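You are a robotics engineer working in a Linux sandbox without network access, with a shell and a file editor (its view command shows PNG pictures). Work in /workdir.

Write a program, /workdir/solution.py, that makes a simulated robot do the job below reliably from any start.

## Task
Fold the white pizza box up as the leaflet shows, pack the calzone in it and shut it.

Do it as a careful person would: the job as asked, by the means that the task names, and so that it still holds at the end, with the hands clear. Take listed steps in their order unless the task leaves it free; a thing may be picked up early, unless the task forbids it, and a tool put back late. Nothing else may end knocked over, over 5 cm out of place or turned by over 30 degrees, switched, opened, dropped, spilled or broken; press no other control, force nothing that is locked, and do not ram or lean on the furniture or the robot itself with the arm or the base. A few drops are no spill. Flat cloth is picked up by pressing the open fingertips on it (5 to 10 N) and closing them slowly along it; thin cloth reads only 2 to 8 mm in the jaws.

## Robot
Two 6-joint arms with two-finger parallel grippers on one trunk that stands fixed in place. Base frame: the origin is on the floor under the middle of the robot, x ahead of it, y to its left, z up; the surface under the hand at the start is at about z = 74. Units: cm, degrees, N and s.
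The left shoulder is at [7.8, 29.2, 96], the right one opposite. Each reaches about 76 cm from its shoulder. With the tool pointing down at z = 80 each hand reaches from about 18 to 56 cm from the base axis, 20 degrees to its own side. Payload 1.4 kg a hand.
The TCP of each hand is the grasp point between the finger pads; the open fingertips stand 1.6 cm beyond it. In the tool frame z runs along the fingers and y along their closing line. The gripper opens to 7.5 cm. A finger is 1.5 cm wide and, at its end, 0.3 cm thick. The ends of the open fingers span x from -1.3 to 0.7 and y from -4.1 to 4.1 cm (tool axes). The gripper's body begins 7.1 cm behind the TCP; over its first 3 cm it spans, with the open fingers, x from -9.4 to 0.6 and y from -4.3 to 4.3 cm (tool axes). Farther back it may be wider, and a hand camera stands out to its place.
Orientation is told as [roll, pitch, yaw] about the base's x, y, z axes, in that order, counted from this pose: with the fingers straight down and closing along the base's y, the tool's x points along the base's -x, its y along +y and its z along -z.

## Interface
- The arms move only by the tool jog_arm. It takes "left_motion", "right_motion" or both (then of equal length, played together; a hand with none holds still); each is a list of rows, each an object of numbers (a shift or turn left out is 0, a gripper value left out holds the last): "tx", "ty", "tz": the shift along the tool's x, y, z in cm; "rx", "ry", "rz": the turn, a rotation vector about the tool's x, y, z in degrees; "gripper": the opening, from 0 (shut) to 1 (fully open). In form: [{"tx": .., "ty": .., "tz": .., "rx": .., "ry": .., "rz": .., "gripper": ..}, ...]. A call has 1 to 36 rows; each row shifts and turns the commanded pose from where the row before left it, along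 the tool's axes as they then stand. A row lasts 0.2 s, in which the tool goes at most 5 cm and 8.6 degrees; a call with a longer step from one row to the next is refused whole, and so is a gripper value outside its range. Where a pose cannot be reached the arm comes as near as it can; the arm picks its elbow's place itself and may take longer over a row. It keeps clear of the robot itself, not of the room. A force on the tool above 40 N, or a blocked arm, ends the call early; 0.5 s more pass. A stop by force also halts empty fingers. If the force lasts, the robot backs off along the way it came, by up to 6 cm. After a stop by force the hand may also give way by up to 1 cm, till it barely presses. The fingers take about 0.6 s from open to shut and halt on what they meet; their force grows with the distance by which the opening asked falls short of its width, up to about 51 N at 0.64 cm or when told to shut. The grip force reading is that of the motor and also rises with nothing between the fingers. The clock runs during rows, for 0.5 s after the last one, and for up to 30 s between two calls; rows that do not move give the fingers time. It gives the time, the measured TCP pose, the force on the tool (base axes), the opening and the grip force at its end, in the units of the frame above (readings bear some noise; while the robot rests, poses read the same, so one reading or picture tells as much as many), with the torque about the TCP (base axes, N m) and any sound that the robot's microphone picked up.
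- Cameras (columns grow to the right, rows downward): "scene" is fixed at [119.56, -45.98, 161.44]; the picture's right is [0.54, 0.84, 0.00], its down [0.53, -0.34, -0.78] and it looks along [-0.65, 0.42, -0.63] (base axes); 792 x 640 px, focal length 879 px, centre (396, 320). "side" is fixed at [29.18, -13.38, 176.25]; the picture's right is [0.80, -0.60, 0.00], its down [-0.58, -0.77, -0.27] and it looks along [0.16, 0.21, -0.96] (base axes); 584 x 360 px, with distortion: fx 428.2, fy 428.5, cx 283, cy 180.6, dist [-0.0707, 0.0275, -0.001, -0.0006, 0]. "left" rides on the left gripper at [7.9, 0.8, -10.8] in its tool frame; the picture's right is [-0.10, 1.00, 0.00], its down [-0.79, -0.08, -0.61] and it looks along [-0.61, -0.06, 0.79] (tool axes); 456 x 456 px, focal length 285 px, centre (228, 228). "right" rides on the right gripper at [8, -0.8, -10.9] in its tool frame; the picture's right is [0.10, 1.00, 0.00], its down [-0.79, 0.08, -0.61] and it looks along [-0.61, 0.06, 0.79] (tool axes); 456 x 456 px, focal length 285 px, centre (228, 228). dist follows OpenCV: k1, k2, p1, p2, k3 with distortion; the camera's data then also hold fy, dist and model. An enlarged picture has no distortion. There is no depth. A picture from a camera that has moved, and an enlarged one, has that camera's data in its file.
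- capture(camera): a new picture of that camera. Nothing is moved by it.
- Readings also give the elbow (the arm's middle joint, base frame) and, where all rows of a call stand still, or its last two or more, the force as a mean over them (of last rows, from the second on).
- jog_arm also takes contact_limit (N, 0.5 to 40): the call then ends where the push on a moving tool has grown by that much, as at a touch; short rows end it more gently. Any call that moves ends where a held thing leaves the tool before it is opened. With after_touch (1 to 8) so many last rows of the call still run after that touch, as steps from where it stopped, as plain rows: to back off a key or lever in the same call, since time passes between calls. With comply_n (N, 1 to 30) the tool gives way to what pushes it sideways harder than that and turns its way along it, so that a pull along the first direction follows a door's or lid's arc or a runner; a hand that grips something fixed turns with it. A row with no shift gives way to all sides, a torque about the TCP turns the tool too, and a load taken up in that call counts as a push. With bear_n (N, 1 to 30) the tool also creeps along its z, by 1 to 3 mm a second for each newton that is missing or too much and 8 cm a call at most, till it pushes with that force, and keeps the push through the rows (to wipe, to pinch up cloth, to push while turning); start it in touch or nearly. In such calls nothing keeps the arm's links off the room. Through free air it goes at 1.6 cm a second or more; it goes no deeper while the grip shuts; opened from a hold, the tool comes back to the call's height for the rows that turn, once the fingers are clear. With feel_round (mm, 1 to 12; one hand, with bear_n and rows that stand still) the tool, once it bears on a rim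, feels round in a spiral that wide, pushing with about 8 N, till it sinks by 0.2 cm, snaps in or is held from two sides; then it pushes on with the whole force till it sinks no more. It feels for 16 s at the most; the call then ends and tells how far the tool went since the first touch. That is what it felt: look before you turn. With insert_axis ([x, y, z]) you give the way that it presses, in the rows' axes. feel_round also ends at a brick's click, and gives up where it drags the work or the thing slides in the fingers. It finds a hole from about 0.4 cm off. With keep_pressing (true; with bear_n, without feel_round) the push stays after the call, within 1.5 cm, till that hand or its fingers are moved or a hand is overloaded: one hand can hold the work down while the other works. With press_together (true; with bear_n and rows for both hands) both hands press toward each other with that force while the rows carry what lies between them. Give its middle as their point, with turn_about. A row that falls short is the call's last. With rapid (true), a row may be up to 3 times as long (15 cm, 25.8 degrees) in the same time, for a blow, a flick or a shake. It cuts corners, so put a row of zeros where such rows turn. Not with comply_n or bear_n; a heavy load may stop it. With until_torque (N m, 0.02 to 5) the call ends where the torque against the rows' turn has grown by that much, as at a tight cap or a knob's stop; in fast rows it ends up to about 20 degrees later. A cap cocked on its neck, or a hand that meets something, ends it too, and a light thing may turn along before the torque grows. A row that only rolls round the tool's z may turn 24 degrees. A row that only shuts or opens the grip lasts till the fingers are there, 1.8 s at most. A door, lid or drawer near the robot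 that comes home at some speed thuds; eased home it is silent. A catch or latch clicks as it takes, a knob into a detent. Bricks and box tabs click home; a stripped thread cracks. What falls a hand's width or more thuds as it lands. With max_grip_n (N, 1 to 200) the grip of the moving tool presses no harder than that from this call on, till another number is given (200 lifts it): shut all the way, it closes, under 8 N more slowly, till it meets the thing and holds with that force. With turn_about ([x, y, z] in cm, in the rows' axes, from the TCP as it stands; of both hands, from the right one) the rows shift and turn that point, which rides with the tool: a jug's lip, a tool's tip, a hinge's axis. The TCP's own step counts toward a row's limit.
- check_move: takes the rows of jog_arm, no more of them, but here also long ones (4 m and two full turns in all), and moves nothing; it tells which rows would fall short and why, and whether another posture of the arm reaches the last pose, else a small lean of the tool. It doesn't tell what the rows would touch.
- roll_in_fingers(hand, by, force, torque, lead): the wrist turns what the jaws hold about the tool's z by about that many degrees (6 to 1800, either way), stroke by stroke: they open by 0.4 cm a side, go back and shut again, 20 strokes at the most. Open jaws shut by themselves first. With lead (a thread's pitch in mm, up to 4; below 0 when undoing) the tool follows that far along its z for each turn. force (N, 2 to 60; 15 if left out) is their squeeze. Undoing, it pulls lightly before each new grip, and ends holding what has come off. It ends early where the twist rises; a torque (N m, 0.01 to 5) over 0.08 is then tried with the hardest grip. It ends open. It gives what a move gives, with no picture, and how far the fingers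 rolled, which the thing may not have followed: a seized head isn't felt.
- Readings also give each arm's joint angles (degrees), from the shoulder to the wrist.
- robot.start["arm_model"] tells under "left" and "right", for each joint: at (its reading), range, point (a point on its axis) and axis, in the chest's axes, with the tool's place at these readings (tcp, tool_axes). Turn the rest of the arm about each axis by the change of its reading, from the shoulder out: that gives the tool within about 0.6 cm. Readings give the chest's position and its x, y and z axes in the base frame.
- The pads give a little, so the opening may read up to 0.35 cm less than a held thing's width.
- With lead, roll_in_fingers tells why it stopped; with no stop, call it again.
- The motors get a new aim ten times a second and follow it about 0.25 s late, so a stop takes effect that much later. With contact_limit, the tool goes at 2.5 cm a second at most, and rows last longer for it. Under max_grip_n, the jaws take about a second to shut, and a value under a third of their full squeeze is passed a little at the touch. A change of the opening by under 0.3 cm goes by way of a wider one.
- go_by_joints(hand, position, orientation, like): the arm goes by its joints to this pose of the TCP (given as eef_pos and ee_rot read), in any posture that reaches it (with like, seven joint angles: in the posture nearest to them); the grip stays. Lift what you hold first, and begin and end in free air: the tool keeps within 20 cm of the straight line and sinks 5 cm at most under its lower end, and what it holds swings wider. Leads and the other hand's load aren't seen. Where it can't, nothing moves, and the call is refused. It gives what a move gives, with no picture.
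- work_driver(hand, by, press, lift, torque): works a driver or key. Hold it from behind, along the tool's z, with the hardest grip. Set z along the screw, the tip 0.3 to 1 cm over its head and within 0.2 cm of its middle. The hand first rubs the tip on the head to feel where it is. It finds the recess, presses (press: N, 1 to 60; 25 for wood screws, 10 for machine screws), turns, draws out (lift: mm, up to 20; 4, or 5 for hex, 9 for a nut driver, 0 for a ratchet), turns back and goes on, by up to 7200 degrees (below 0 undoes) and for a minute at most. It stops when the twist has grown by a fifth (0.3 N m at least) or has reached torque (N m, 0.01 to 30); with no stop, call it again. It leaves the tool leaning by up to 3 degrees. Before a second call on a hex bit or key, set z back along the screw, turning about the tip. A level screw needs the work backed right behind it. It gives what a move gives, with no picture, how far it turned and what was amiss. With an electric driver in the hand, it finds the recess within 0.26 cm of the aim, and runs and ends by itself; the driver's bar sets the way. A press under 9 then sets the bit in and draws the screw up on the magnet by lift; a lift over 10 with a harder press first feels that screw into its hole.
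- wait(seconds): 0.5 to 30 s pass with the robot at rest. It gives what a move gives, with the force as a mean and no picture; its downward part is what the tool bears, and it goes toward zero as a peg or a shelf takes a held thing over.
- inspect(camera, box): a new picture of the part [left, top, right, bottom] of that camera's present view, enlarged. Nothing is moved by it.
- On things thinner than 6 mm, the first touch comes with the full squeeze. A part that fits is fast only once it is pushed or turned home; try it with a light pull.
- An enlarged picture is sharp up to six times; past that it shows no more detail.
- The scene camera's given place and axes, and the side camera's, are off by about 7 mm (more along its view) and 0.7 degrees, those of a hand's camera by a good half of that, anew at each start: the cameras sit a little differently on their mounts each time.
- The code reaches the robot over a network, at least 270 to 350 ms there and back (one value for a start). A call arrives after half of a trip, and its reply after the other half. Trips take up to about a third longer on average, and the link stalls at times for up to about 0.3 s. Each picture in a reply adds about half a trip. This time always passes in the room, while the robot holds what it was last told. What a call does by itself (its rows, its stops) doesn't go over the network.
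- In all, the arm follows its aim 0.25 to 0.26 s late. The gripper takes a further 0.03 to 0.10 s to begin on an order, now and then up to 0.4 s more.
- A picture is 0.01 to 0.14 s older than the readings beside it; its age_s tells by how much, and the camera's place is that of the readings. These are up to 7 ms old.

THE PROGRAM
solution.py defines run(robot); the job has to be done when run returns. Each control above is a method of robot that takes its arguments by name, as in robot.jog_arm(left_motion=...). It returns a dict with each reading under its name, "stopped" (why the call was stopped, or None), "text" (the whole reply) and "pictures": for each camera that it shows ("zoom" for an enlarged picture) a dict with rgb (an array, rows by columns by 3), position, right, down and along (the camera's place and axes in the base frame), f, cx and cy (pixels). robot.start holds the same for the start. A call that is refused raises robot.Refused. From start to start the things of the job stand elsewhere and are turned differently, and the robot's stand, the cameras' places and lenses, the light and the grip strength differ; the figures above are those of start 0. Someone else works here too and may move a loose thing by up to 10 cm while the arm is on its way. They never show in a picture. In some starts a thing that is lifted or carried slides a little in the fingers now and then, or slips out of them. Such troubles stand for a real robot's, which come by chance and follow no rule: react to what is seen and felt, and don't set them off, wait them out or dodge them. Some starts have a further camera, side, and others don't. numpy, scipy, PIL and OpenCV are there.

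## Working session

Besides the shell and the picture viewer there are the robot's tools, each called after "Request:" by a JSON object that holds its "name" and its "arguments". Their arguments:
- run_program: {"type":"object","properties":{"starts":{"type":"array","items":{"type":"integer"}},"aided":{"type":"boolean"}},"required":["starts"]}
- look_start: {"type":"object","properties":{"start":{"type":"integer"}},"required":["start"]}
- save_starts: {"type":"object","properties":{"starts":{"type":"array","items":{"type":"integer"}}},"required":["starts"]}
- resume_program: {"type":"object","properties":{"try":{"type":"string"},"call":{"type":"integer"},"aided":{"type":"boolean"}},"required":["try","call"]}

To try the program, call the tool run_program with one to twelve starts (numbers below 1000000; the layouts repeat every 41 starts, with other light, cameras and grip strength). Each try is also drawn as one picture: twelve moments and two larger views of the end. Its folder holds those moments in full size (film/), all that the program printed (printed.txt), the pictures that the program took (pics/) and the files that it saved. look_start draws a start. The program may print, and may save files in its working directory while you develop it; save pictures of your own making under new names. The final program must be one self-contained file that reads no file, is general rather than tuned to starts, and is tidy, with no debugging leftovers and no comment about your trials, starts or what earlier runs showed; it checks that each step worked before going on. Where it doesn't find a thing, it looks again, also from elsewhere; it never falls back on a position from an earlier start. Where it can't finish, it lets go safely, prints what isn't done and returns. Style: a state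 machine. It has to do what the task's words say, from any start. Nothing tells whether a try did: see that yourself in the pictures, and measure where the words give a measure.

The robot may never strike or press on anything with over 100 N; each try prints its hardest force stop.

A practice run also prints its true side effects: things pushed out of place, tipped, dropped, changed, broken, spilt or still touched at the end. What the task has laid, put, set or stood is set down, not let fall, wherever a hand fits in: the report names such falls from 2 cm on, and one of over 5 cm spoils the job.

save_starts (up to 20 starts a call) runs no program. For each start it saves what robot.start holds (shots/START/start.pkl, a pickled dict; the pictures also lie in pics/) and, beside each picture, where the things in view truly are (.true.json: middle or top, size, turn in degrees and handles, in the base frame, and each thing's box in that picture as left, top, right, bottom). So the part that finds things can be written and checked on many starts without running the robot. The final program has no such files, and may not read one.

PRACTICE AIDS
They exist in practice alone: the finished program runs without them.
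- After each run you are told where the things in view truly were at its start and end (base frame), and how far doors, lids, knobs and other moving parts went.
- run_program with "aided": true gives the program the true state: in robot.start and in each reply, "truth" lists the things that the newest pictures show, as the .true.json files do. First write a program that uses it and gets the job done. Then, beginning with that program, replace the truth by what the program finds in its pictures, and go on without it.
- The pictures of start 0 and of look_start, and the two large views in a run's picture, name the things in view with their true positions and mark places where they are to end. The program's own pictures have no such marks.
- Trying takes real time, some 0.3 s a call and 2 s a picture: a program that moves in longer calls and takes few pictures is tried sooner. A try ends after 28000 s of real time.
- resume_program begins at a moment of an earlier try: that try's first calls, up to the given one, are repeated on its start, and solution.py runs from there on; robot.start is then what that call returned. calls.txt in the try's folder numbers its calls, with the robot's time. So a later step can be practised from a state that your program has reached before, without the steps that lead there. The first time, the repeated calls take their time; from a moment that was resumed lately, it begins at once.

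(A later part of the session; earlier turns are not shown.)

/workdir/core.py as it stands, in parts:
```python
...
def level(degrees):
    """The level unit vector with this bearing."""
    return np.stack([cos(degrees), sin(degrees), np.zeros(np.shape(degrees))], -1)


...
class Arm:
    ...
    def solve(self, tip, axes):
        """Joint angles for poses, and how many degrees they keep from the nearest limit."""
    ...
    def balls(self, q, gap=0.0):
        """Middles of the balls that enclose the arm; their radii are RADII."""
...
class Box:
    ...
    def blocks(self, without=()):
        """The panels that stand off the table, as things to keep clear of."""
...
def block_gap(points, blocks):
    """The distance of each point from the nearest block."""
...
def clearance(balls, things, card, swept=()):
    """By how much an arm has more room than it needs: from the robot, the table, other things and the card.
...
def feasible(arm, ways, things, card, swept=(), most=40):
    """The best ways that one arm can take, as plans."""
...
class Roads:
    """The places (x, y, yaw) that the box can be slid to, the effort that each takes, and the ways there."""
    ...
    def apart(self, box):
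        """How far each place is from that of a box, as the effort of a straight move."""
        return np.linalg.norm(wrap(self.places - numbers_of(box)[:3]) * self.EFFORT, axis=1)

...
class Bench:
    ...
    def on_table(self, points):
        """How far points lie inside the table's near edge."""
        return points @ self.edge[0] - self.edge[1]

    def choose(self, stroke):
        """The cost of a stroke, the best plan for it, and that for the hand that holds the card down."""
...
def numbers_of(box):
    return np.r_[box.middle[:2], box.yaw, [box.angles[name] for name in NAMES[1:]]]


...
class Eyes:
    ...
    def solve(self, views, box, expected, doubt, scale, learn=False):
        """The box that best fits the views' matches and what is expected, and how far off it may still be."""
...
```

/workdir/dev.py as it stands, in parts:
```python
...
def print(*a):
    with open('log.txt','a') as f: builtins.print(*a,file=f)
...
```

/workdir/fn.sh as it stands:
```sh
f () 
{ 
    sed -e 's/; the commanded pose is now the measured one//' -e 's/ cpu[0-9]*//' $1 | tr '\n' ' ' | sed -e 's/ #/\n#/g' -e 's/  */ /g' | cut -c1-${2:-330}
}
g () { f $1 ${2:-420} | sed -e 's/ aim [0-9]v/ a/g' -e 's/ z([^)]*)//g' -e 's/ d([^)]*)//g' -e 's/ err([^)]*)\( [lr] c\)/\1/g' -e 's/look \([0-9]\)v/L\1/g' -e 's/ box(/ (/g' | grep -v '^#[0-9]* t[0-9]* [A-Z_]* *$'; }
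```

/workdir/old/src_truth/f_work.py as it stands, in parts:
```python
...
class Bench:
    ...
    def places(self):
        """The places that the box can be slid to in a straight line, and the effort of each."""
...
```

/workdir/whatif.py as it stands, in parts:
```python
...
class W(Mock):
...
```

```bash
cd /workdir; cat > why.py <<'EOF'
from whatif import *
def why(b,k):
    card=k.box.blocks(k.touched); out=[]
    for h in HANDS:
        arm=b.arms[h]; w=k.ways; axes=np.broadcast_to(w.axes,w.tips.shape+(3,))
        q,room=arm.solve(w.tips,axes); r=room.min(1); j=np.abs(np.diff(q,axis=1)).max((1,2))<60; best=np.argmax(r)
        m=np.argmin(room[best]); lim=np.minimum(q[best,m]-arm.limits[:,0],arm.limits[:,1]-q[best,m])
        P=feasible(arm,w,b.things,card,k.swept)
        s=f'{h[0]}: ik {((r>3)&j).sum()}/{len(r)} best {r.max():.0f}@{m} j{lim.argmin()+1}:{lim.min():.0f} clear {len(P)}'+(f' c{P[0].cost:.1f}' if P else '')
        g=(r>3)&j
        if g.any() and not P:
            B=arm.balls(q[g],w.gaps); f=lambda t,c,sw:clearance(B,t,c,sw).min(1).max()
            s+=f' [none {f([],[],()):.1f} things {f(b.things,[],()):.1f} card {f([],card,()):.1f} swept {f([],[],k.swept):.1f}]'
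        if k.pins is not None: s+=f' pins {len(feasible(arm,k.pins,b.things,k.box.blocks(),most=120))}'
        out.append(s)
    builtins.print('  ',vec(numbers_of(k.box)[:3]),' | '.join(out),'=> %.1f'%b.choose(k)[0])
def vec(v): return '('+' '.join(f'{x:.0f}' for x in v)+')'
def grid(b,stroke,yaws,xs=range(24,57,4),ys=range(24,-25,-4),roads=None):
    """cost maps; '.' infeasible, lower case = not reachable by road"""
    rows=[['']*len(yaws) for x in xs]
    for k,yaw in enumerate(yaws):
        for i,x in enumerate(reversed(xs)):
            for y in ys:
                box=Box((x,y),yaw,b.box.angles); c=b.choose(stroke(box))[0]
                ok=roads is None or (roads.apart(box)+99*np.isinf(roads.efforts)).min()<.25
                rows[i][k]+=('.' if ok else ' ') if c>99 else ('0123456789' if ok else 'abcdefghij')[min(int(c),9)]
    builtins.print('    '+' | '.join(f'yaw {y}'.ljust(len(ys)) for y in yaws))
    for x,r in zip(reversed(xs),rows): builtins.print(f'{x:3d} '+' | '.join(r))
EOF
cat > t8.py <<'EOF'
from why import *
b=W('runs/087_start123',358); b.edge=(level(46),15.5); R=Roads(b.box,b.things,b.on_table)
print(b.box.angles, b.leaflet,b.board)
k=partial(ear_sweep,name='left back ear')
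grid(b,k,(-60,-30,0,30,60,90,120),roads=R)
for p in ((37,19,31),(40,5,30),(40,0,0),(45,10,60),(45,10,0),(36,-8,-20)): why(b,k(Box(p,p[2],b.box.angles)))
EOF
python3 t8.py
```

```text
{'base': 0.0, 'front wall': -0.8546297486984179, 'wall top': -0.8141357040863542, 'inner wall': 30.682674414877567, 'back wall': -0.172558313452848, 'lid': 0.8711489088351949, 'lid flap': 0.09033670236849112, 'left side': 75.78249900331139, 'left lid wing': -0.6560717444844768, 'left front ear': 90.24199516910669, 'left back ear': -8.211917761579057, 'right side': 82.60969336861673, 'right lid wing': -0.3249411875689456, 'right front ear': 93.42713939607187, 'right back ear': 92.18689568336707} [ 55.9   39.35 -54.39] [ 58.45  -6.8  -76.88]
    yaw -60       | yaw -30       | yaw 0         | yaw 30        | yaw 60        | yaw 90        | yaw 120      
 56               |               |   hhjgffe dde |   jih  jffddf |    hgfffffggj | hfedefeffggh  | e       hh   
 52               |    geddde     | ifedddddcccc  | jjifffedcccc  |   jifeeggggg  | eeccdddeeegj  | dcccddcddeh  
 48     heg       |   edccbbbbc   | eddcccccccc   | jjgedddddcd   |  jjhgfffghh   | dccccdddeef   | cccccccccdej 
 44    edcde      |  edcbbbbbbb   | ddcbcccccc    | hfffffffgi    | jjijiiiiii    | edddcccdee    | ccccccccccd  
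 40   edcbbbdf    | edcbbbbbbb    | dcccccddd     |               | jjij jjjj     |  dddccccd     | cccccccccc   
 36 geccbbbbb     | dcbbbbbbb     |               | ...           |  .            |    hhghj      | ccccccccc    
 32 fccbbbbb      | dbbbbbbb      |               |               |               |               | dddddddd     
 28 ddbbbbb       | dcbbbbb       |               |               |               |               |  hhhhhh      
 24 gebbbb        |               |               |               |               |               |              
   (37 19 31) l: ik 7/300 best 10@7 j3:12 clear 0 [none -3.2 things -3.2 card -3.2 swept -3.2] pins 120 | r: ik 0/300 best -50@15 j4:8 clear 0 pins 73 => inf
   (40 5 30) l: ik 102/300 best 27@7 j3:30 clear 0 [none -0.2 things -0.2 card -0.2 swept -0.2] pins 120 | r: ik 53/300 best 16@15 j4:34 clear 0 [none -1.2 things -1.2 card -1.2 swept -1.2] pins 120 => inf
   (40 0 0) l: ik 100/300 best 26@0 j3:35 clear 14 c2.2 pins 120 | r: ik 30/300 best 17@11 j4:41 clear 8 c2.2 pins 120 => 3.6
   (45 10 60) l: ik 116/300 best 36@9 j3:38 clear 27 c2.1 pins 120 | r: ik 37/300 best 22@12 j6:22 clear 3 c2.6 pins 103 => 6.1
   (45 10 0) l: ik 124/300 best 26@0 j3:34 clear 40 c0.9 pins 120 | r: ik 0/300 best -53@11 j3:12 clear 0 pins 110 => 1.8
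   (36 -8 -20) l: ik 109/300 best 28@15 j4:42 clear 24 c1.4 pins 120 | r: ik 68/300 best 27@9 j4:57 clear 16 c0.9 pins 120 => 1.8
```

```bash
cd /workdir; cat > t8.py <<'EOF'
from why import *
b=W('runs/087_start123',358); b.edge=(level(46),15.5); R=Roads(b.box,b.things,b.on_table)
print(len(R.places),np.isfinite(R.efforts).sum(),R.places[np.isfinite(R.efforts)])
for p in ((37.5,19.7,31),(37.5,16.7,31),(37.5,13.7,31),(37.5,10,31),(34.5,16.7,31),(40,5,0),(40,10,15),(44,10,0)):
    box=Box(p,p[2],b.box.angles); rim=box.rim(); fl=rim*[1,1,0]+Z*TABLE
    print(p,[round((block_gap(fl+Z,[t])-2).min(),1) for t in b.things],round((block_gap(fl+Z*6,[BEAM])-1.5)[rim[:,2]>TABLE+3].min(),1),round(b.on_table(box.middle)-4,1))
EOF
python3 t8.py; . ./fn.sh; g runs/087_start123/log.txt 300 | sed -n '3,10p'
```

```text
274 18 [[ 34.46  16.67  31.23]
 [ 34.46  19.67  31.23]
 [ 34.46  19.67 385.23]
 [ 34.46  22.67  31.23]
 [ 34.46  22.67 385.23]
 [ 34.46  25.67  31.23]
 [ 37.46  19.67  31.23]
 [ 37.46  19.67  37.23]
 [ 37.46  19.67  43.23]
 [ 37.46  19.67  49.23]
 [ 37.46  19.67  55.23]
 [ 37.46  22.67  37.23]
 [ 37.46  22.67  43.23]
 [ 37.46  22.67  49.23]
 [ 37.46  22.67  55.23]
 [ 37.46  25.67  37.23]
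 [ 37.46  25.67  43.23]
 [ 40.46  22.67  43.23]]
(37.5, 19.7, 31) [np.float64(0.1), np.float64(9.4), np.float64(0.5), np.float64(4.5)] 2.8 20.7
(37.5, 16.7, 31) [np.float64(1.6), np.float64(11.0), np.float64(-2.2), np.float64(1.7)] 2.8 18.6
(37.5, 13.7, 31) [np.float64(3.3), np.float64(12.7), np.float64(-2.2), np.float64(-0.8)] 2.8 16.4
(37.5, 10, 31) [np.float64(5.4), np.float64(14.9), np.float64(-2.2), np.float64(-3.1)] 2.8 13.7
(34.5, 16.7, 31) [np.float64(4.1), np.float64(13.5), np.float64(-0.8), np.float64(3.3)] -0.2 16.5
(40, 5, 0) [np.float64(-2.1), np.float64(3.4), np.float64(-0.8), np.float64(0.9)] 11.4 11.9
(40, 10, 15) [np.float64(-2.3), np.float64(5.6), np.float64(-2.2), np.float64(-1.8)] 7.9 15.5
(44, 10, 0) [np.float64(-2.4), np.float64(-2.8), np.float64(-2.2), np.float64(-2.5)] 15.4 18.3
#41 t107 CREASE_FRONT goal (26.0 13.0 59.7) 0s slide a l c0.3 L6 (27.3 13.7 69.3) a r c1.6 L4 (27.4 13.8 68.9) iw=16
#73 t167 CREASE_FRONT a r c1.5 L4 (27.2 13.9 68.9) iw=28
#85 t190 RAISE_SIDES goal (30.2 19.9 80.9) 0s slide a l c0.3 L4 (30.4 19.5 76.3) a l c0.7 L4 (30.5 19.2 75.9) ls=10
#112 t243 RAISE_SIDES a l c0.7 L4 (30.5 19.9 76.4) ls=22
#124 t266 RAISE_SIDES a l c0.3 a r c0.3 L4 err(0.0 -0.0 -1.1) (30.4 20.0 76.2) ls=86 lfe=-8 lbe=-8
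#154 t332 RAISE_SIDES a l c0.0 L4 (30.5 20.0 76.5) rs=15
#167 t360 RAISE_SIDES a l c0.0 L4 (30.1 19.2 75.7) rs=29
#179 t383 RAISE_SIDES a r c0.6 a l c0.4 L4 (29.9 19.2 75.8) rs=90 rfe=-25 rbe=-25
```

```bash
cd /workdir && ls && wc -l src/*.py && cat solution.py && cat dev.py
```

```text
__pycache__
a1.py
a2.py
a3.py
cm.pkl
cmap.py
cmap0.txt
cmap1.txt
cmap_hoist.npy
cmap_iw.npy
cmap_lbe.npy
cmap_lfP.npy
cmap_lfS.npy
cmap_lfe.npy
cmap_lsP.npy
cmap_lsS.npy
cmap_lwP.npy
cmap_lwS.npy
cmap_raise.npy
cmap_rbe.npy
cmap_rfe.npy
cmap_roll.npy
cmap_rsP.npy
cmap_rsS.npy
cmap_rwP.npy
cmap_rwS.npy
cmap_shut.npy
core.py
cshow.py
dev.py
e1.py
e2.py
ed.py
fit22.pkl
fn.sh
kin.py
lay.py
layouts.pkl
lg
lib.py
mk.py
mock.py
mockA.txt
mockB.txt
mz.py
o.py
o1.txt
o2.py
o2.txt
off.py
old
p1.py
p2.py
pics
replay.py
runs
s36.py
shots
snap
solution.py
src
start0
t1.py
t10.py
t11.py
t2.py
t3.py
t4.py
t5.py
t6.py
t7.py
t8.py
t9.py
tools.py
v
vis.py
whatif.py
why.py
    81 src/a_base.py
   161 src/b_arm.py
   134 src/c_box.py
   133 src/d_hands.py
   232 src/e_plan.py
   212 src/f_work.py
   298 src/g_folds.py
   232 src/h_see.py
   318 src/i_eyes.py
   245 src/j_work.py
   355 src/k_job.py
  2401 total
import sys; sys.path.insert(0,'/workdir')
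from dev import *
def run(robot):
    d=Dev(robot); d.LIMIT=2700; d.TROUBLES=5; d.SHARE=.7; traced(d,['roll_front','shut_lid','pack','break_crease']); d.go()
import os
os.environ['OMP_NUM_THREADS']=os.environ['OPENBLAS_NUM_THREADS']='1'
import builtins, pickle, time, traceback, glob
from core import *
import core
cv2.setNumThreads(1)
np.set_printoptions(suppress=True,precision=2,linewidth=200)
def print(*a):
    with open('log.txt','a') as f: builtins.print(*a,file=f)
core.print=print
def short(k): return ''.join(w[0] for w in k.split())
def vec(v,n=1): return '('+' '.join(f'{x:.{n}f}' for x in v)+')'
class Spy:
    def __init__(s,robot): s.r=robot; s.start=robot.start; s.Refused=robot.Refused; s.truth={}; s.n=0; s.pics=0; s.take(robot.start)
    def take(s,r):
        for t in r.get('truth') or []: s.truth[t['name'].replace('white pizza box ','').replace('white pizza ','')]=t
    def __getattr__(s,k):
        if k.startswith('__'): raise AttributeError(k)
        def f(**a):
            r=getattr(s.r,k)(**a); s.n+=1; s.take(r); s.pics+=len(r.get('pictures') or {})
            extra=[l[:200] for l in r['text'].split('\n') if l and not l.startswith(('time','left_','right_','chest','stops so far')) and 'joints allow' not in l]
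            if extra and k in('jog_arm','wait'): print('  !!',s.n,extra)
            return r
        return f
class Stop(Exception): pass
class Dev(Job):
    FIX=False; STOP=None; LIMIT=3400; TROUBLES=99; SHARE=9
    def __init__(s,robot,start=None):
        s.spy=Spy(robot)
        if start: s.spy.start=start
        else: pickle.dump({k:({c:{**p,'rgb':np.zeros(p['rgb'].shape[:2]+(0,),np.uint8)} for c,p in v.items()} if k=='pictures' else v) for k,v in robot.start.items()},open('start.pkl','wb'))
        super().__init__(s.spy); s.gauge=np.zeros(3); s.taken=[]; s.t0=time.process_time(); s.shown={}; s.count=Counter()
        view_of=s.eyes.view_of
        def noted(camera,picture,blocks):
            v=view_of(camera,picture,blocks); s.taken.append(dict(camera=camera,pic=s.spy.pics,reply={k:x for k,x in s.hands.reply.items() if k.endswith(('angles','width'))},blocks=blocks)); return v
        s.eyes.view_of=noted
        for name in STATES: setattr(s,name,s.wrapped(name,getattr(s,name)))
    KEEP=('box','leaflet','board','edge','strokes','contents','gauge','interrupted')
    def wrapped(s,name,f):
        def g():
            if name!='recover' and s.edge is not None:
                s.dump('state',dict(call=s.spy.n,state=name,errors=s.eyes.errors,aim=s.hands.aim,goal=s.hands.goal,**{k:getattr(s,k) for k in s.KEEP}))
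            s.count[name]+=1
            if name==s.STOP or s.hands.reply['time']>s.LIMIT or s.count['recover']>s.TROUBLES or s.count[name]>STATES[name][1]*s.SHARE+1: raise Stop
            if (name,s.spy.n)!=getattr(s,'last',None): print(f"#{s.spy.n} t{s.hands.reply['time']:.0f} cpu{time.process_time()-s.t0:.0f} {name.upper()}")
            r=f()
            if name in('survey','calibrate') and s.box is not None:
                t=s.true(); print('  ',r,'box',vec(numbers_of(s.box)[:3]),'leaf',s.leaflet,'board',s.board,'edge',s.edge and (round(bearing(s.edge[0])),round(s.edge[1],1)))
                s.dump('views',dict(kind=name,taken=s.taken,true=t and numbers_of(t))); s.taken=[]
                if t and name=='calibrate':
                    s.gauge=numbers_of(s.box)[:3]-numbers_of(t)[:3]; print('   gauge',s.gauge)
                if name=='calibrate':
                    for c,e in s.eyes.errors.items(): print('   ',c,vec(e))
            return r
        return g
    def dump(s,file,x):
        with open(file+'.pkl','ab') as f: pickle.dump(x,f)
    def true(s):
        t=s.spy.truth
        if 'box' not in t: return None
        b=t['box']; yaw=b['yaw']
        if 'front wall' in t and 'back wall' in t and abs(b['tilt'])<3:
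            y=bearing(np.array(t['back wall']['pivot'])-t['front wall']['pivot'])-90
            if abs(wrap(y-yaw))<1: yaw=y
        return Box(b['centre'],yaw,{k:v['now'] for k,v in t.items() if 'now' in v})
    def report(s,kind,expected,loose,extra=''):
        t=s.true(); n=len(s.taken)
        s.dump('views',dict(kind=kind,call=s.spy.n,taken=s.taken,expected=numbers_of(expected),loose=loose,got=numbers_of(s.box),true=t and numbers_of(t),gauge=s.gauge,errors=s.eyes.errors)); s.taken=[]
        A=(t or s.box).angles; line=f'   {kind} {n}v'; bad=False
        if t:
            d=numbers_of(s.box)-numbers_of(t); d[:3]-=s.gauge; d[2]=wrap(d[2]); e=dict(zip(NAMES[1:],d[3:])); e['inner wall']+=e.pop('wall top')
            bad=np.abs(d[:2]).max()>1 or abs(d[2])>3 or max(map(abs,e.values()))>10
            line+=f' err{vec(d[:3])}'*bool(np.abs(d[:2]).max()>.25 or abs(d[2])>.8)+''.join(f' E{short(k)}{v:+.0f}' for k,v in e.items() if abs(v)>3.5)+' BAD'*bool(bad)+f" tilt{s.spy.truth['box']['tilt']}"*(s.spy.truth['box']['tilt']>1)
        if kind=='look':
            line+=f' box{vec(numbers_of(s.box)[:3])} '+' '.join(f'{short(k)}={v:.0f}' for k,v in A.items() if abs(v-s.shown.get(k,0))>2.5 or k in loose); s.shown={k:v if abs(v-s.shown.get(k,0))>2.5 or k in loose else s.shown.get(k,0) for k,v in A.items()}
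        print(line+extra)
        if bad and s.FIX: s.box=box_from(numbers_of(t)+np.r_[s.gauge,np.zeros(14)])
    def look(s,expected,loose=()):
        try: super().look(expected,loose)
        finally: s.report('look',expected,loose)
    def aim(s,plan,ways):
        was=s.box; path=None
        try: path=super().aim(plan,ways); return path
        finally: s.report('aim',was,(),f' {plan.hand[0]} c{plan.cost:.1f} z{vec(plan.path[1].axes[:,2]@was.axes)}'+(f' d{vec(path[1].tip-plan.path[1].tip)}' if path else ''))
    def better_place(s,rate):
        t=time.process_time(); r=super().better_place(rate)
        if r: print(f"   goal {vec(numbers_of(r)[:3])} {time.process_time()-t:.0f}s")
        return r
    def carry(s,p): print('   carry'); super().carry(p)
    def slide(s,p): print('   slide'); super().slide(p)
    def see_calzone(s,views,near,span):
        c=super().see_calzone(views,near,span); t=s.spy.truth.get('calzone')
        s.dump('views',dict(kind='calzone',call=s.spy.n,taken=s.taken,near=near,span=span,true=t,errors=s.eyes.errors)); s.taken=[]
        print('   calzone',c and vec(np.r_[c.foot,c.yaw]),t and (t['centre'],t['yaw'])); return c
    def go(s,state='survey'):
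        try: s.run(state)
        except Stop: print('STOPPED')
        except Exception: print(traceback.format_exc())
        print(f"END t{s.hands.reply['time']:.0f} cpu{time.process_time()-s.t0:.0f} calls {s.spy.n} pics {s.spy.pics}")
def records(file):
    with open(file,'rb') as f:
        while True:
            try: yield pickle.load(f)
            except EOFError: return
def resumed(robot,folder,call,cls=Dev):
    folder=glob.glob(f'/workdir/runs/{folder}*')[0]; st=pickle.load(open(folder+'/start.pkl','rb')); pickle.dump(st,open('start.pkl','wb'))
    r=[r for r in records(folder+'/state.pkl') if r['call']==call][0]
    s=cls(robot,st); s.spy.n=call; s.hands.note(robot.start if 'left_joint angles' in robot.start else s.spy.wait(seconds=.5))
    for k in s.KEEP: setattr(s,k,r[k])
    s.eyes.errors=r['errors']; s.eyes.relax([]); s.hands.aim=r['aim']; s.hands.goal=r['goal']
    return s,r['state']
def traced(s,states,quiet=()):
    """Write the hands' places, and the true angles, after each move of a stroke."""
    hands=s.hands; play=hands.play; s.on=False
    def g(paths,*a,**k):
        r=play(paths,*a,**k); names=[f.name for f in traceback.extract_stack()]
        if 'travel' in names or 'lookout' in names or 'unpin' in names: return r
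        state=[n for n in names if n in STATES or n in('break_crease','slide','carry','sweep')][-1]
        seen=state in states
        if seen and (state!='break_crease' or k.get('max_grip_n')==14 or a==(1.0,)): s.spy.capture(camera='scene' if state!='break_crease' else list(paths)[0])
        t=s.true() or s.box; loc=lambda x:vec((x-s.box.middle)@s.box.axes)
        line=f"{s.spy.n} {state}"
        for h in paths:
            p=paths[h][-1]; line+=f" {h[0]} goal{loc(p.tip)} lag{vec((p.tip-hands.pose(h)[0])@s.box.axes)} rot{vec(to_vector(p.axes@hands.pose(h)[1].T)@s.box.axes,0)} f{vec(hands.goal[h].force@s.box.axes,0)} w{hands.opening(h):.2f}"
        if seen:
            line+=' |'+''.join(f' {short(k)}{v:.0f}' for k,v in t.angles.items() if abs(v-s.traced.get(k,0))>1.5); s.traced.update({k:v for k,v in t.angles.items() if abs(v-s.traced.get(k,0))>1.5})
            line+=f" b{vec(np.r_[((t.middle+np.r_[s.gauge[:2],0]-s.box.middle)@s.box.axes)[:2],wrap(t.yaw+s.gauge[2]-s.box.yaw)])}"+f" tilt{s.spy.truth['box']['tilt']}"*(s.spy.truth['box']['tilt']>0.5)
            c=s.spy.truth.get('calzone')
            if state=='pack' and c: line+=f" cz{c['centre']} {c['yaw']} tip{vec(hands.pose(list(paths)[0])[0])}"
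        with open('trace.txt','a') as f: builtins.print(line,r or '',file=f)
        return r
    s.traced={}; hands.play=g
```

```bash
cd /workdir && cat src/a_base.py src/b_arm.py src/c_box.py
```

```text
"""Folds the pizza box as the leaflet shows, packs the calzone in it and shuts it."""
import itertools
from collections import Counter, namedtuple
from contextlib import suppress
from copy import copy
from functools import cached_property, partial

import cv2
import numpy as np
from scipy.sparse import coo_matrix
from scipy.sparse.csgraph import dijkstra
from scipy.spatial.transform import Rotation

TABLE = 74.0
X, Y, Z = np.eye(3)
HANDS = ('left', 'right')
OTHER = {'left': 'right', 'right': 'left'}


class Trouble(Exception):
    """A step could not be carried out as planned."""


# ---------------------------------------------------------------- geometry

def unit(v):
    v = np.asarray(v, float)
    return v / (np.linalg.norm(v, axis=-1, keepdims=True) + 1e-12)


def sin(degrees):
    return np.sin(np.radians(degrees))


def cos(degrees):
    return np.cos(np.radians(degrees))


def bearing(v):
    return np.degrees(np.arctan2(v[..., 1], v[..., 0]))


def level(degrees):
    """The level unit vector with this bearing."""
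    return np.stack([cos(degrees), sin(degrees), np.zeros(np.shape(degrees))], -1)


def wrap(degrees, period=360):
    return (degrees + period / 2) % period - period / 2


def turn(axis, degrees):
    """Rotation matrices about one axis, for one angle or an array of them."""
    x, y, z = unit(axis)
    cross = np.array([[0, -z, y], [z, 0, -x], [-y, x, 0]])
    degrees = np.asarray(degrees, float)[..., None, None]
    return np.eye(3) + sin(degrees) * cross + (1 - cos(degrees)) * (cross @ cross)


def from_vector(degrees):
    return Rotation.from_rotvec(np.radians(degrees)).as_matrix()


def to_vector(matrix):
    return np.degrees(Rotation.from_matrix(matrix).as_rotvec())


def apply(matrix, v):
    return (matrix @ np.asarray(v, float)[..., None])[..., 0]


def inverse(matrix):
    return np.swapaxes(matrix, -1, -2)


def tool(along, closing):
    """Tool axes with the fingers along one direction, closing as nearly as possible along another."""
    z = unit(along)
    x = unit(np.cross(closing, z))
    z = np.broadcast_to(z, x.shape)
    return np.stack([x, np.cross(z, x), z], -1)


# ---------------------------------------------------------------- the arms

JOINTS = [0, 1, 3, 4, 5, 6]
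MIDDLE = np.array([0, 0, 0, 0, 90.0, 0])
DOWN = np.diag([-1.0, 1.0, -1.0])
TIP = 1.6
NO_FORCE = np.zeros(3)
JAWS = 7.5
# Spots on the hand, in tool axes from the middle between the fingertips.
FINGERTIPS, HEEL = np.zeros(3), np.array([-9.2, 0, -8.9])
STIFFNESS = np.array([75, 75, 75, 13, 12, 10.0])
# The robot takes an arm for blocked when a joint is about 10 degrees from where it is told to be.
MOST_STRAIN = 7.5
NEAREST_WRIST = 11.0
# Balls (x, y, z, radius) round the hand, in tool axes from the middle between the fingertips.
FINGER = np.array([(-0.2, 0, -0.6, 0.6), (-0.8, 0.2, -2.2, 1.2), (-1.7, 0.5, -4.4, 2.0), (-1.2, 0.8, -7.2, 1.8),
                   (-4.6, 0.8, -7.2, 1.8)])
PALM = np.array([(-1.6, 3.0, -10.3, 2.4), (-1.6, -3.0, -10.3, 2.4), (-7.2, 3.0, -10.3, 2.4), (-7.2, -3.0, -10.3, 2.4),
                 (-4.4, 0, -12.0, 3.6), (-4.4, 0, -17.5, 3.6), (1.5, 0, -14.5, 1.3), (4.8, 0, -14.0, 1.3),
                 (8.6, 0, -13.2, 2.2)])
LINK_RADII = np.array([4.5, 3.8, 4.6, 3.2, 3.2, 3.2, 3.2, 3.6, 4.4, 3.4, 3.4, 3.4, 3.4])
RADII = np.r_[FINGER[:, 3], FINGER[:, 3], PALM[:, 3], LINK_RADII]
FINGER_BALLS = 2 * len(FINGER)


def hand_balls(tip, axes, gap):
    half = np.asarray(gap, float)[..., None, None] / 2 * Y
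    finger = FINGER[:, :3] + half
    return tip[..., None, :] + np.concatenate([finger, finger * [1, -1, 1], PALM[:, :3] + 0 * half], -2) @ inverse(axes)


class Arm:
    """Kinematics of one arm. A pose is the point between the fingertips and the tool's axes."""

    def __init__(self, start, hand):
        self.name, model = hand, start['arm_model'][hand]
        mirror = np.sign(model['axis'][0][2])
        self.signs = np.array([mirror, 1, 1, 1, mirror, mirror])
        at = self.angles(model['at'])
        points = np.array(model['point'])[JOINTS] + start['chest position']
        self.limits = np.sort([self.angles(end) for end in np.transpose(model['range'])], 0).T
        self.foot = points[0] * [1, 1, 0]
        flat = (points - self.foot) @ turn(Z, at[0])
        upper, fore = flat[2] - flat[1], flat[3] - flat[2]
        self.shoulder = flat[1] * [1, 0, 1]
        self.upper, self.fore = np.linalg.norm(upper), np.linalg.norm(fore)
        self.bend = np.degrees(np.arctan2(fore[0], fore[2])) - at[1] - at[2]
        pitch = at[1:4].sum()
        down = np.array([sin(pitch), 0, cos(pitch)])
        self.neck = (flat[4] - flat[3]) @ down
        wrist = points[3] + self.neck * apply(turn(Z, at[0]), down)
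        self.hand = np.array(model['tool_axes']) @ (np.add(model['tcp'], start['chest position']) - wrist) + TIP * Z
        self.offsets, self.sag = np.zeros(6), np.zeros(6)

    def angles(self, reading):
        """Joint readings, counted the same way round on both arms."""
        return MIDDLE + self.signs * (np.array(reading, float)[JOINTS] - MIDDLE)

    def chain(self, q):
        """Points on the six joint axes, the axes, and the pose."""
        q = np.asarray(q, float)
        out, side = level(q[..., 0]), level(q[..., 0] + 90)

        def ray(angle):
            return out * sin(angle)[..., None] + Z * cos(angle)[..., None]

        pitch = q[..., 1:4].sum(-1)
        shoulder = self.foot + out * self.shoulder[0] + Z * self.shoulder[2]
        elbow = shoulder + self.upper * ray(q[..., 1])
        neck = elbow + self.fore * ray(q[..., 1] + q[..., 2] + self.bend)
        wrist = neck + self.neck * ray(pitch)
        axes = turn(Z, q[..., 0]) @ turn(Y, pitch - 180) @ turn(X, 90 - q[..., 4]) @ turn(Z, -q[..., 5]) @ DOWN
        points = np.stack([self.foot + 0 * out, shoulder, elbow, neck, wrist, wrist], -2)
        lines = np.stack([Z + 0 * out, side, side, side, ray(pitch + 90), axes[..., 2]], -2)
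        return points, lines, wrist + apply(axes, self.hand), axes

    def pose(self, q):
        return self.chain(q)[2:]

    def solve(self, tip, axes):
        """Joint angles for poses, and how many degrees they keep from the nearest limit."""
        wrist = tip - apply(axes, self.hand) - self.foot
        q1 = bearing(wrist)
        local = turn(Z, -q1) @ axes @ DOWN
        pitch = 180 + np.degrees(np.arctan2(local[..., 0, 2], local[..., 2, 2]))
        q5 = 90 + np.degrees(np.arcsin(np.clip(local[..., 1, 2], -1, 1)))
        q6 = -np.degrees(np.arctan2(local[..., 1, 0], local[..., 1, 1]))
        out = np.hypot(wrist[..., 0], wrist[..., 1]) - self.shoulder[0] - self.neck * sin(pitch)
        up = wrist[..., 2] - self.shoulder[2] - self.neck * cos(pitch)
        stretch = (out ** 2 + up ** 2 - self.upper ** 2 - self.fore ** 2) / (2 * self.upper * self.fore)
        elbow = np.degrees(np.arccos(np.clip(stretch, -1, 1)))
        q2 = np.degrees(np.arctan2(out, up) - np.arctan2(self.fore * sin(elbow), self.upper + self.fore * cos(elbow)))
        q3 = elbow - self.bend
        q = np.stack(np.broadcast_arrays(q1, q2, q3, pitch - q2 - q3, q5, q6), -1)
        room = np.minimum(q - self.limits[:, 0], self.limits[:, 1] - q).min(-1)
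        room = np.minimum(room, 2 * (np.hypot(wrist[..., 0], wrist[..., 1]) - NEAREST_WRIST))
        return q, np.minimum(room, (elbow - 22) / 2 - 100 * np.maximum(stretch - 1, 0))

    def outreach(self, q):
        """By how much the wrist is farther out from the first joint's axis than it must be."""
        return ((self.chain(q)[0][..., 4, :] - self.foot) * level(q[..., 0])).sum(-1) - NEAREST_WRIST

    def balls(self, q, gap=0.0):
        """Middles of the balls that enclose the arm; their radii are RADII."""
        points, lines, tip, axes = self.chain(q)
        shoulder, elbow, neck, wrist = (points[..., k, :] for k in range(1, 5))
        fore = unit(neck - elbow)
        crook = neck - self.fore * cos(self.bend) * (
            fore * cos(self.bend) - np.cross(lines[..., 2, :], fore) * sin(self.bend))
        links = [wrist - 6.0 * lines[..., 4, :], (neck + wrist) / 2 - 4.0 * lines[..., 4, :]]
        links += [neck + (crook - neck) * share for share in (0, 0.2, 0.4, 0.6, 0.8, 1.0)]
        links += [elbow + (shoulder - elbow) * share for share in (0, 0.2, 0.4, 0.6, 0.8)]
        return np.concatenate([hand_balls(tip, axes, gap), np.stack(links, -2)], -2)

    def load(self, q):
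        """Torque of the arm's own weight on each joint, N m."""
        points, lines, tip, axes = self.chain(q)
        middles = [(points[..., 1, :] + points[..., 2, :]) / 2, (points[..., 2, :] + points[..., 3, :]) / 2,
                   points[..., 4, :], points[..., 4, :], tip + apply(axes, [-4, 0, -12.6])]
        total = 0
        for link, (mass, middle) in enumerate(zip((1.3, 0.9, 0.4, 0.4, 0.75), middles), 1):
            torque = np.sum(lines * np.cross(middle[..., None, :] - points, -0.0981 * mass * Z), -1)
            total = total + torque * (np.arange(6) <= link)
        return total

    def error(self, q):
        """True joint angles less those that the motors read."""
        return self.offsets + self.sag * self.load(q)

    def levers(self, q, spot=FINGERTIPS):
        """How far a spot on the hand moves for a turn of each joint, cm per radian."""
        points, lines, tip, axes = self.chain(q)
        return np.cross(lines, (tip + apply(axes, spot))[..., None, :] - points)

    def give(self, q):
        """How far a force moves the fingertips, cm per N."""
        levers = self.levers(q)
        return levers.T @ (levers / STIFFNESS[:, None]) / 100

    def strain(self, q, force, spot=FINGERTIPS):
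        """By how many degrees the joints give when a spot on the hand presses with this force."""
        return np.degrees(apply(self.levers(q, spot), force) / 100 / STIFFNESS)

    def told(self, q, force=NO_FORCE, spot=FINGERTIPS):
        """The joint angles to ask for, so that the arm truly stands at these and presses with this force."""
        strain = self.strain(q, force, spot)
        strain = strain / np.maximum(np.abs(strain).max(-1, keepdims=True) / MOST_STRAIN, 1)
        return np.clip(q - self.error(q) + strain, *self.limits.T)

    def shells(self, q, gap, force=NO_FORCE):
        """The arm's balls where they truly are, and where the robot's own guard takes them to be."""
        return np.stack([self.balls(q, gap), self.balls(self.told(q, force), gap)], -3)


def arm_gap(these, those, radii=RADII):
    """The least distance between two arms' shells; leading dimensions broadcast."""
    these, those = (np.float32(shells - [30, 0, 95]) for shells in (these, those))
    squares = (these ** 2).sum(-1)[..., None] + (those ** 2).sum(-1)[..., None, :] - 2 * these @ inverse(those)
    return (np.sqrt(np.abs(squares)) - np.float32(radii[:, None] + radii)).min((-1, -2, -3))


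# ---------------------------------------------------------------- the box

CARD = 0.3
SIDES = {'left': -1, 'right': 1}
ENDS = {'front': -1, 'back': 1}
# A panel hangs on its parent at a point, reaches out from it in a direction and has an outline. All are
# given in the flat blank: from the middle of the base, u to the right and v toward the lid.
Panel = namedtuple('Panel', 'parent hinge out outline')
Block = namedtuple('Block', 'middle axes half')


def blank_panels():
    def whole(half):
        return half + [(-u, v) for u, v in reversed(half)]

    panels = {
        'base': Panel(None, (0, 0), (0, -1), whole([(8.65, -9.15), (8.65, 9.15)])),
        'front wall': Panel('base', (0, -9.15), (0, -1), whole([(8.82, -14.46), (8.82, -9.15)])),
        'wall top': Panel('front wall', (0, -14.46), (0, -1), whole([(8.42, -15.12), (8.42, -14.46)])),
        'inner wall': Panel('wall top', (0, -15.12), (0, -1), whole(
            [(3.0, -20.37), (3.25, -20.7), (6.3, -20.7), (6.55, -20.37), (8.13, -20.37), (8.42, -15.12)])),
        'back wall': Panel('base', (0, 9.15), (0, 1), whole([(8.7, 9.15), (8.7, 14.46)])),
        'lid': Panel('back wall', (0, 14.46), (0, 1), whole([(8.33, 14.46), (8.33, 31.79)])),
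        'lid flap': Panel('lid', (0, 31.79), (0, 1), whole([(7.7, 31.85), (6.56, 36.25)]))}
    wing = [(8.2, 15.0), (9.03, 15.15), (10.07, 15.83), (11.03, 16.94), (11.9, 18.4), (12.74, 19.95), (12.74, 29.4),
            (8.2, 31.2)]
    ear = [(9.05, 8.82), (13.83, 8.82), (13.83, 12.8), (12.85, 14.8), (9.05, 14.8)]
    for side, s in SIDES.items():
        panels[f'{side} side'] = Panel('base', (8.65 * s, 0), (s, 0),
                                       [(8.65 * s, -8.9), (13.98 * s, -8.9), (13.98 * s, 8.9), (8.65 * s, 8.9)][::s])
        panels[f'{side} lid wing'] = Panel('lid', (8.2 * s, 24.5), (s, 0), [(u * s, v) for u, v in wing][::s])
        for end, e in ENDS.items():
            panels[f'{side} {end} ear'] = Panel(f'{side} side', (8.65 * s, 8.82 * e), (0, e),
                                                [(u * s, v * e) for u, v in ear][::s * e])
    return {name: Panel(p.parent, np.r_[p.hinge, 0.0], np.r_[p.out, 0.0], np.array([(u, v, 0) for u, v in p.outline]))
            for name, p in panels.items()}


PANELS = blank_panels()


def width(name):
    """How far a panel reaches from its crease."""
    panel = PANELS[name]
    return ((panel.outline - panel.hinge) @ panel.out).max()


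def carried_by(name):
    """A panel and all that hang on it."""
    return [name] + [other for child, p in PANELS.items() if p.parent == name for other in carried_by(child)]


FRONT = carried_by('front wall')
LATCHED = {'front wall': 90, 'wall top': 80, 'inner wall': 100, 'left side': 90, 'right side': 90,
           'left front ear': 90, 'right front ear': 90}


class Box:
    """Where the box lies, and by how many degrees each crease is folded."""

    def __init__(self, middle, yaw, angles=None):
        self.middle, self.yaw = np.array([middle[0], middle[1], TABLE]), float(yaw)
        self.angles = {**dict.fromkeys(PANELS, 0.0), **(angles or {})}
        self.axes = turn(Z, yaw)
        self.u, self.v = self.axes[:, 0], self.axes[:, 1]
        self.frames = {'base': (self.axes, self.middle + Z * CARD / 2)}

    def folded(self, angles):
        return Box(self.middle, self.yaw, {**self.angles, **angles})

    @property
    def slope(self):
        """The lid's angle from lying flat: 180 when it is shut."""
        return self.angles['back wall'] + self.angles['lid']

    @property
    def bend(self):
        """The inner wall's angle from the front wall: 180 when it is rolled in."""
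        return self.angles['wall top'] + self.angles['inner wall']

    @property
    def latched(self):
        return self.angles['front wall'] > 82 and self.bend > 165

    @property
    def settled(self):
        """The creases that other panels hold as they are."""
        ears = ['left front ear', 'right front ear'] * (self.angles['front wall'] > 35)
        return ears + (FRONT + ['left side', 'right side']) * self.latched

    def rim(self):
        """Points all along the panels' edges."""
        outlines = [self.outline(name) for name in PANELS]
        return np.concatenate([np.linspace(a, b, int(np.linalg.norm(b - a) / 2.5) + 1, endpoint=False)
                               for outline in outlines for a, b in zip(outline, np.roll(outline, 1, 0))])

    def at(self, u, v, height=0.0):
        return self.middle + apply(self.axes, np.stack(np.broadcast_arrays(u, v, height), -1))

    def frame(self, name):
        """The turn and the shift that take a panel's middle plane from the flat blank to the room."""
        if name not in self.frames:
            panel = PANELS[name]
            axes, shift = self.frame(panel.parent)
            fold = turn((panel.out[1], -panel.out[0], 0), self.angles[name])
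            self.frames[name] = axes @ fold, shift + axes @ (panel.hinge - fold @ panel.hinge)
        return self.frames[name]

    def crease(self, name):
        """A point on a panel's crease, the way it points when flat, and the way it folds."""
        axes, shift = self.frame(PANELS[name].parent)
        return shift + axes @ PANELS[name].hinge, axes @ PANELS[name].out, axes[:, 2]

    def outline(self, name):
        axes, shift = self.frame(name)
        return shift + PANELS[name].outline @ axes.T

    def blocks(self, without=()):
        """The panels that stand off the table, as things to keep clear of."""
        blocks = []
        for name, panel in PANELS.items():
            if name not in without and self.outline(name)[:, 2].max() > TABLE + 1.8:
                axes, shift = self.frame(name)
                low, high = panel.outline.min(0), panel.outline.max(0)
                blocks.append(Block(shift + axes @ (low + high) / 2, axes, (high - low + Z * CARD) / 2))
        return blocks


def front_folded(box, wall, bend):
    """The box with its front wall at one angle, and the inner wall bent from that by another."""
    top = np.interp(bend, (0, 60, 120, 180), (0, 8, 35, 80))
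    return box.folded({'front wall': wall, 'wall top': top, 'inner wall': bend - top})
```

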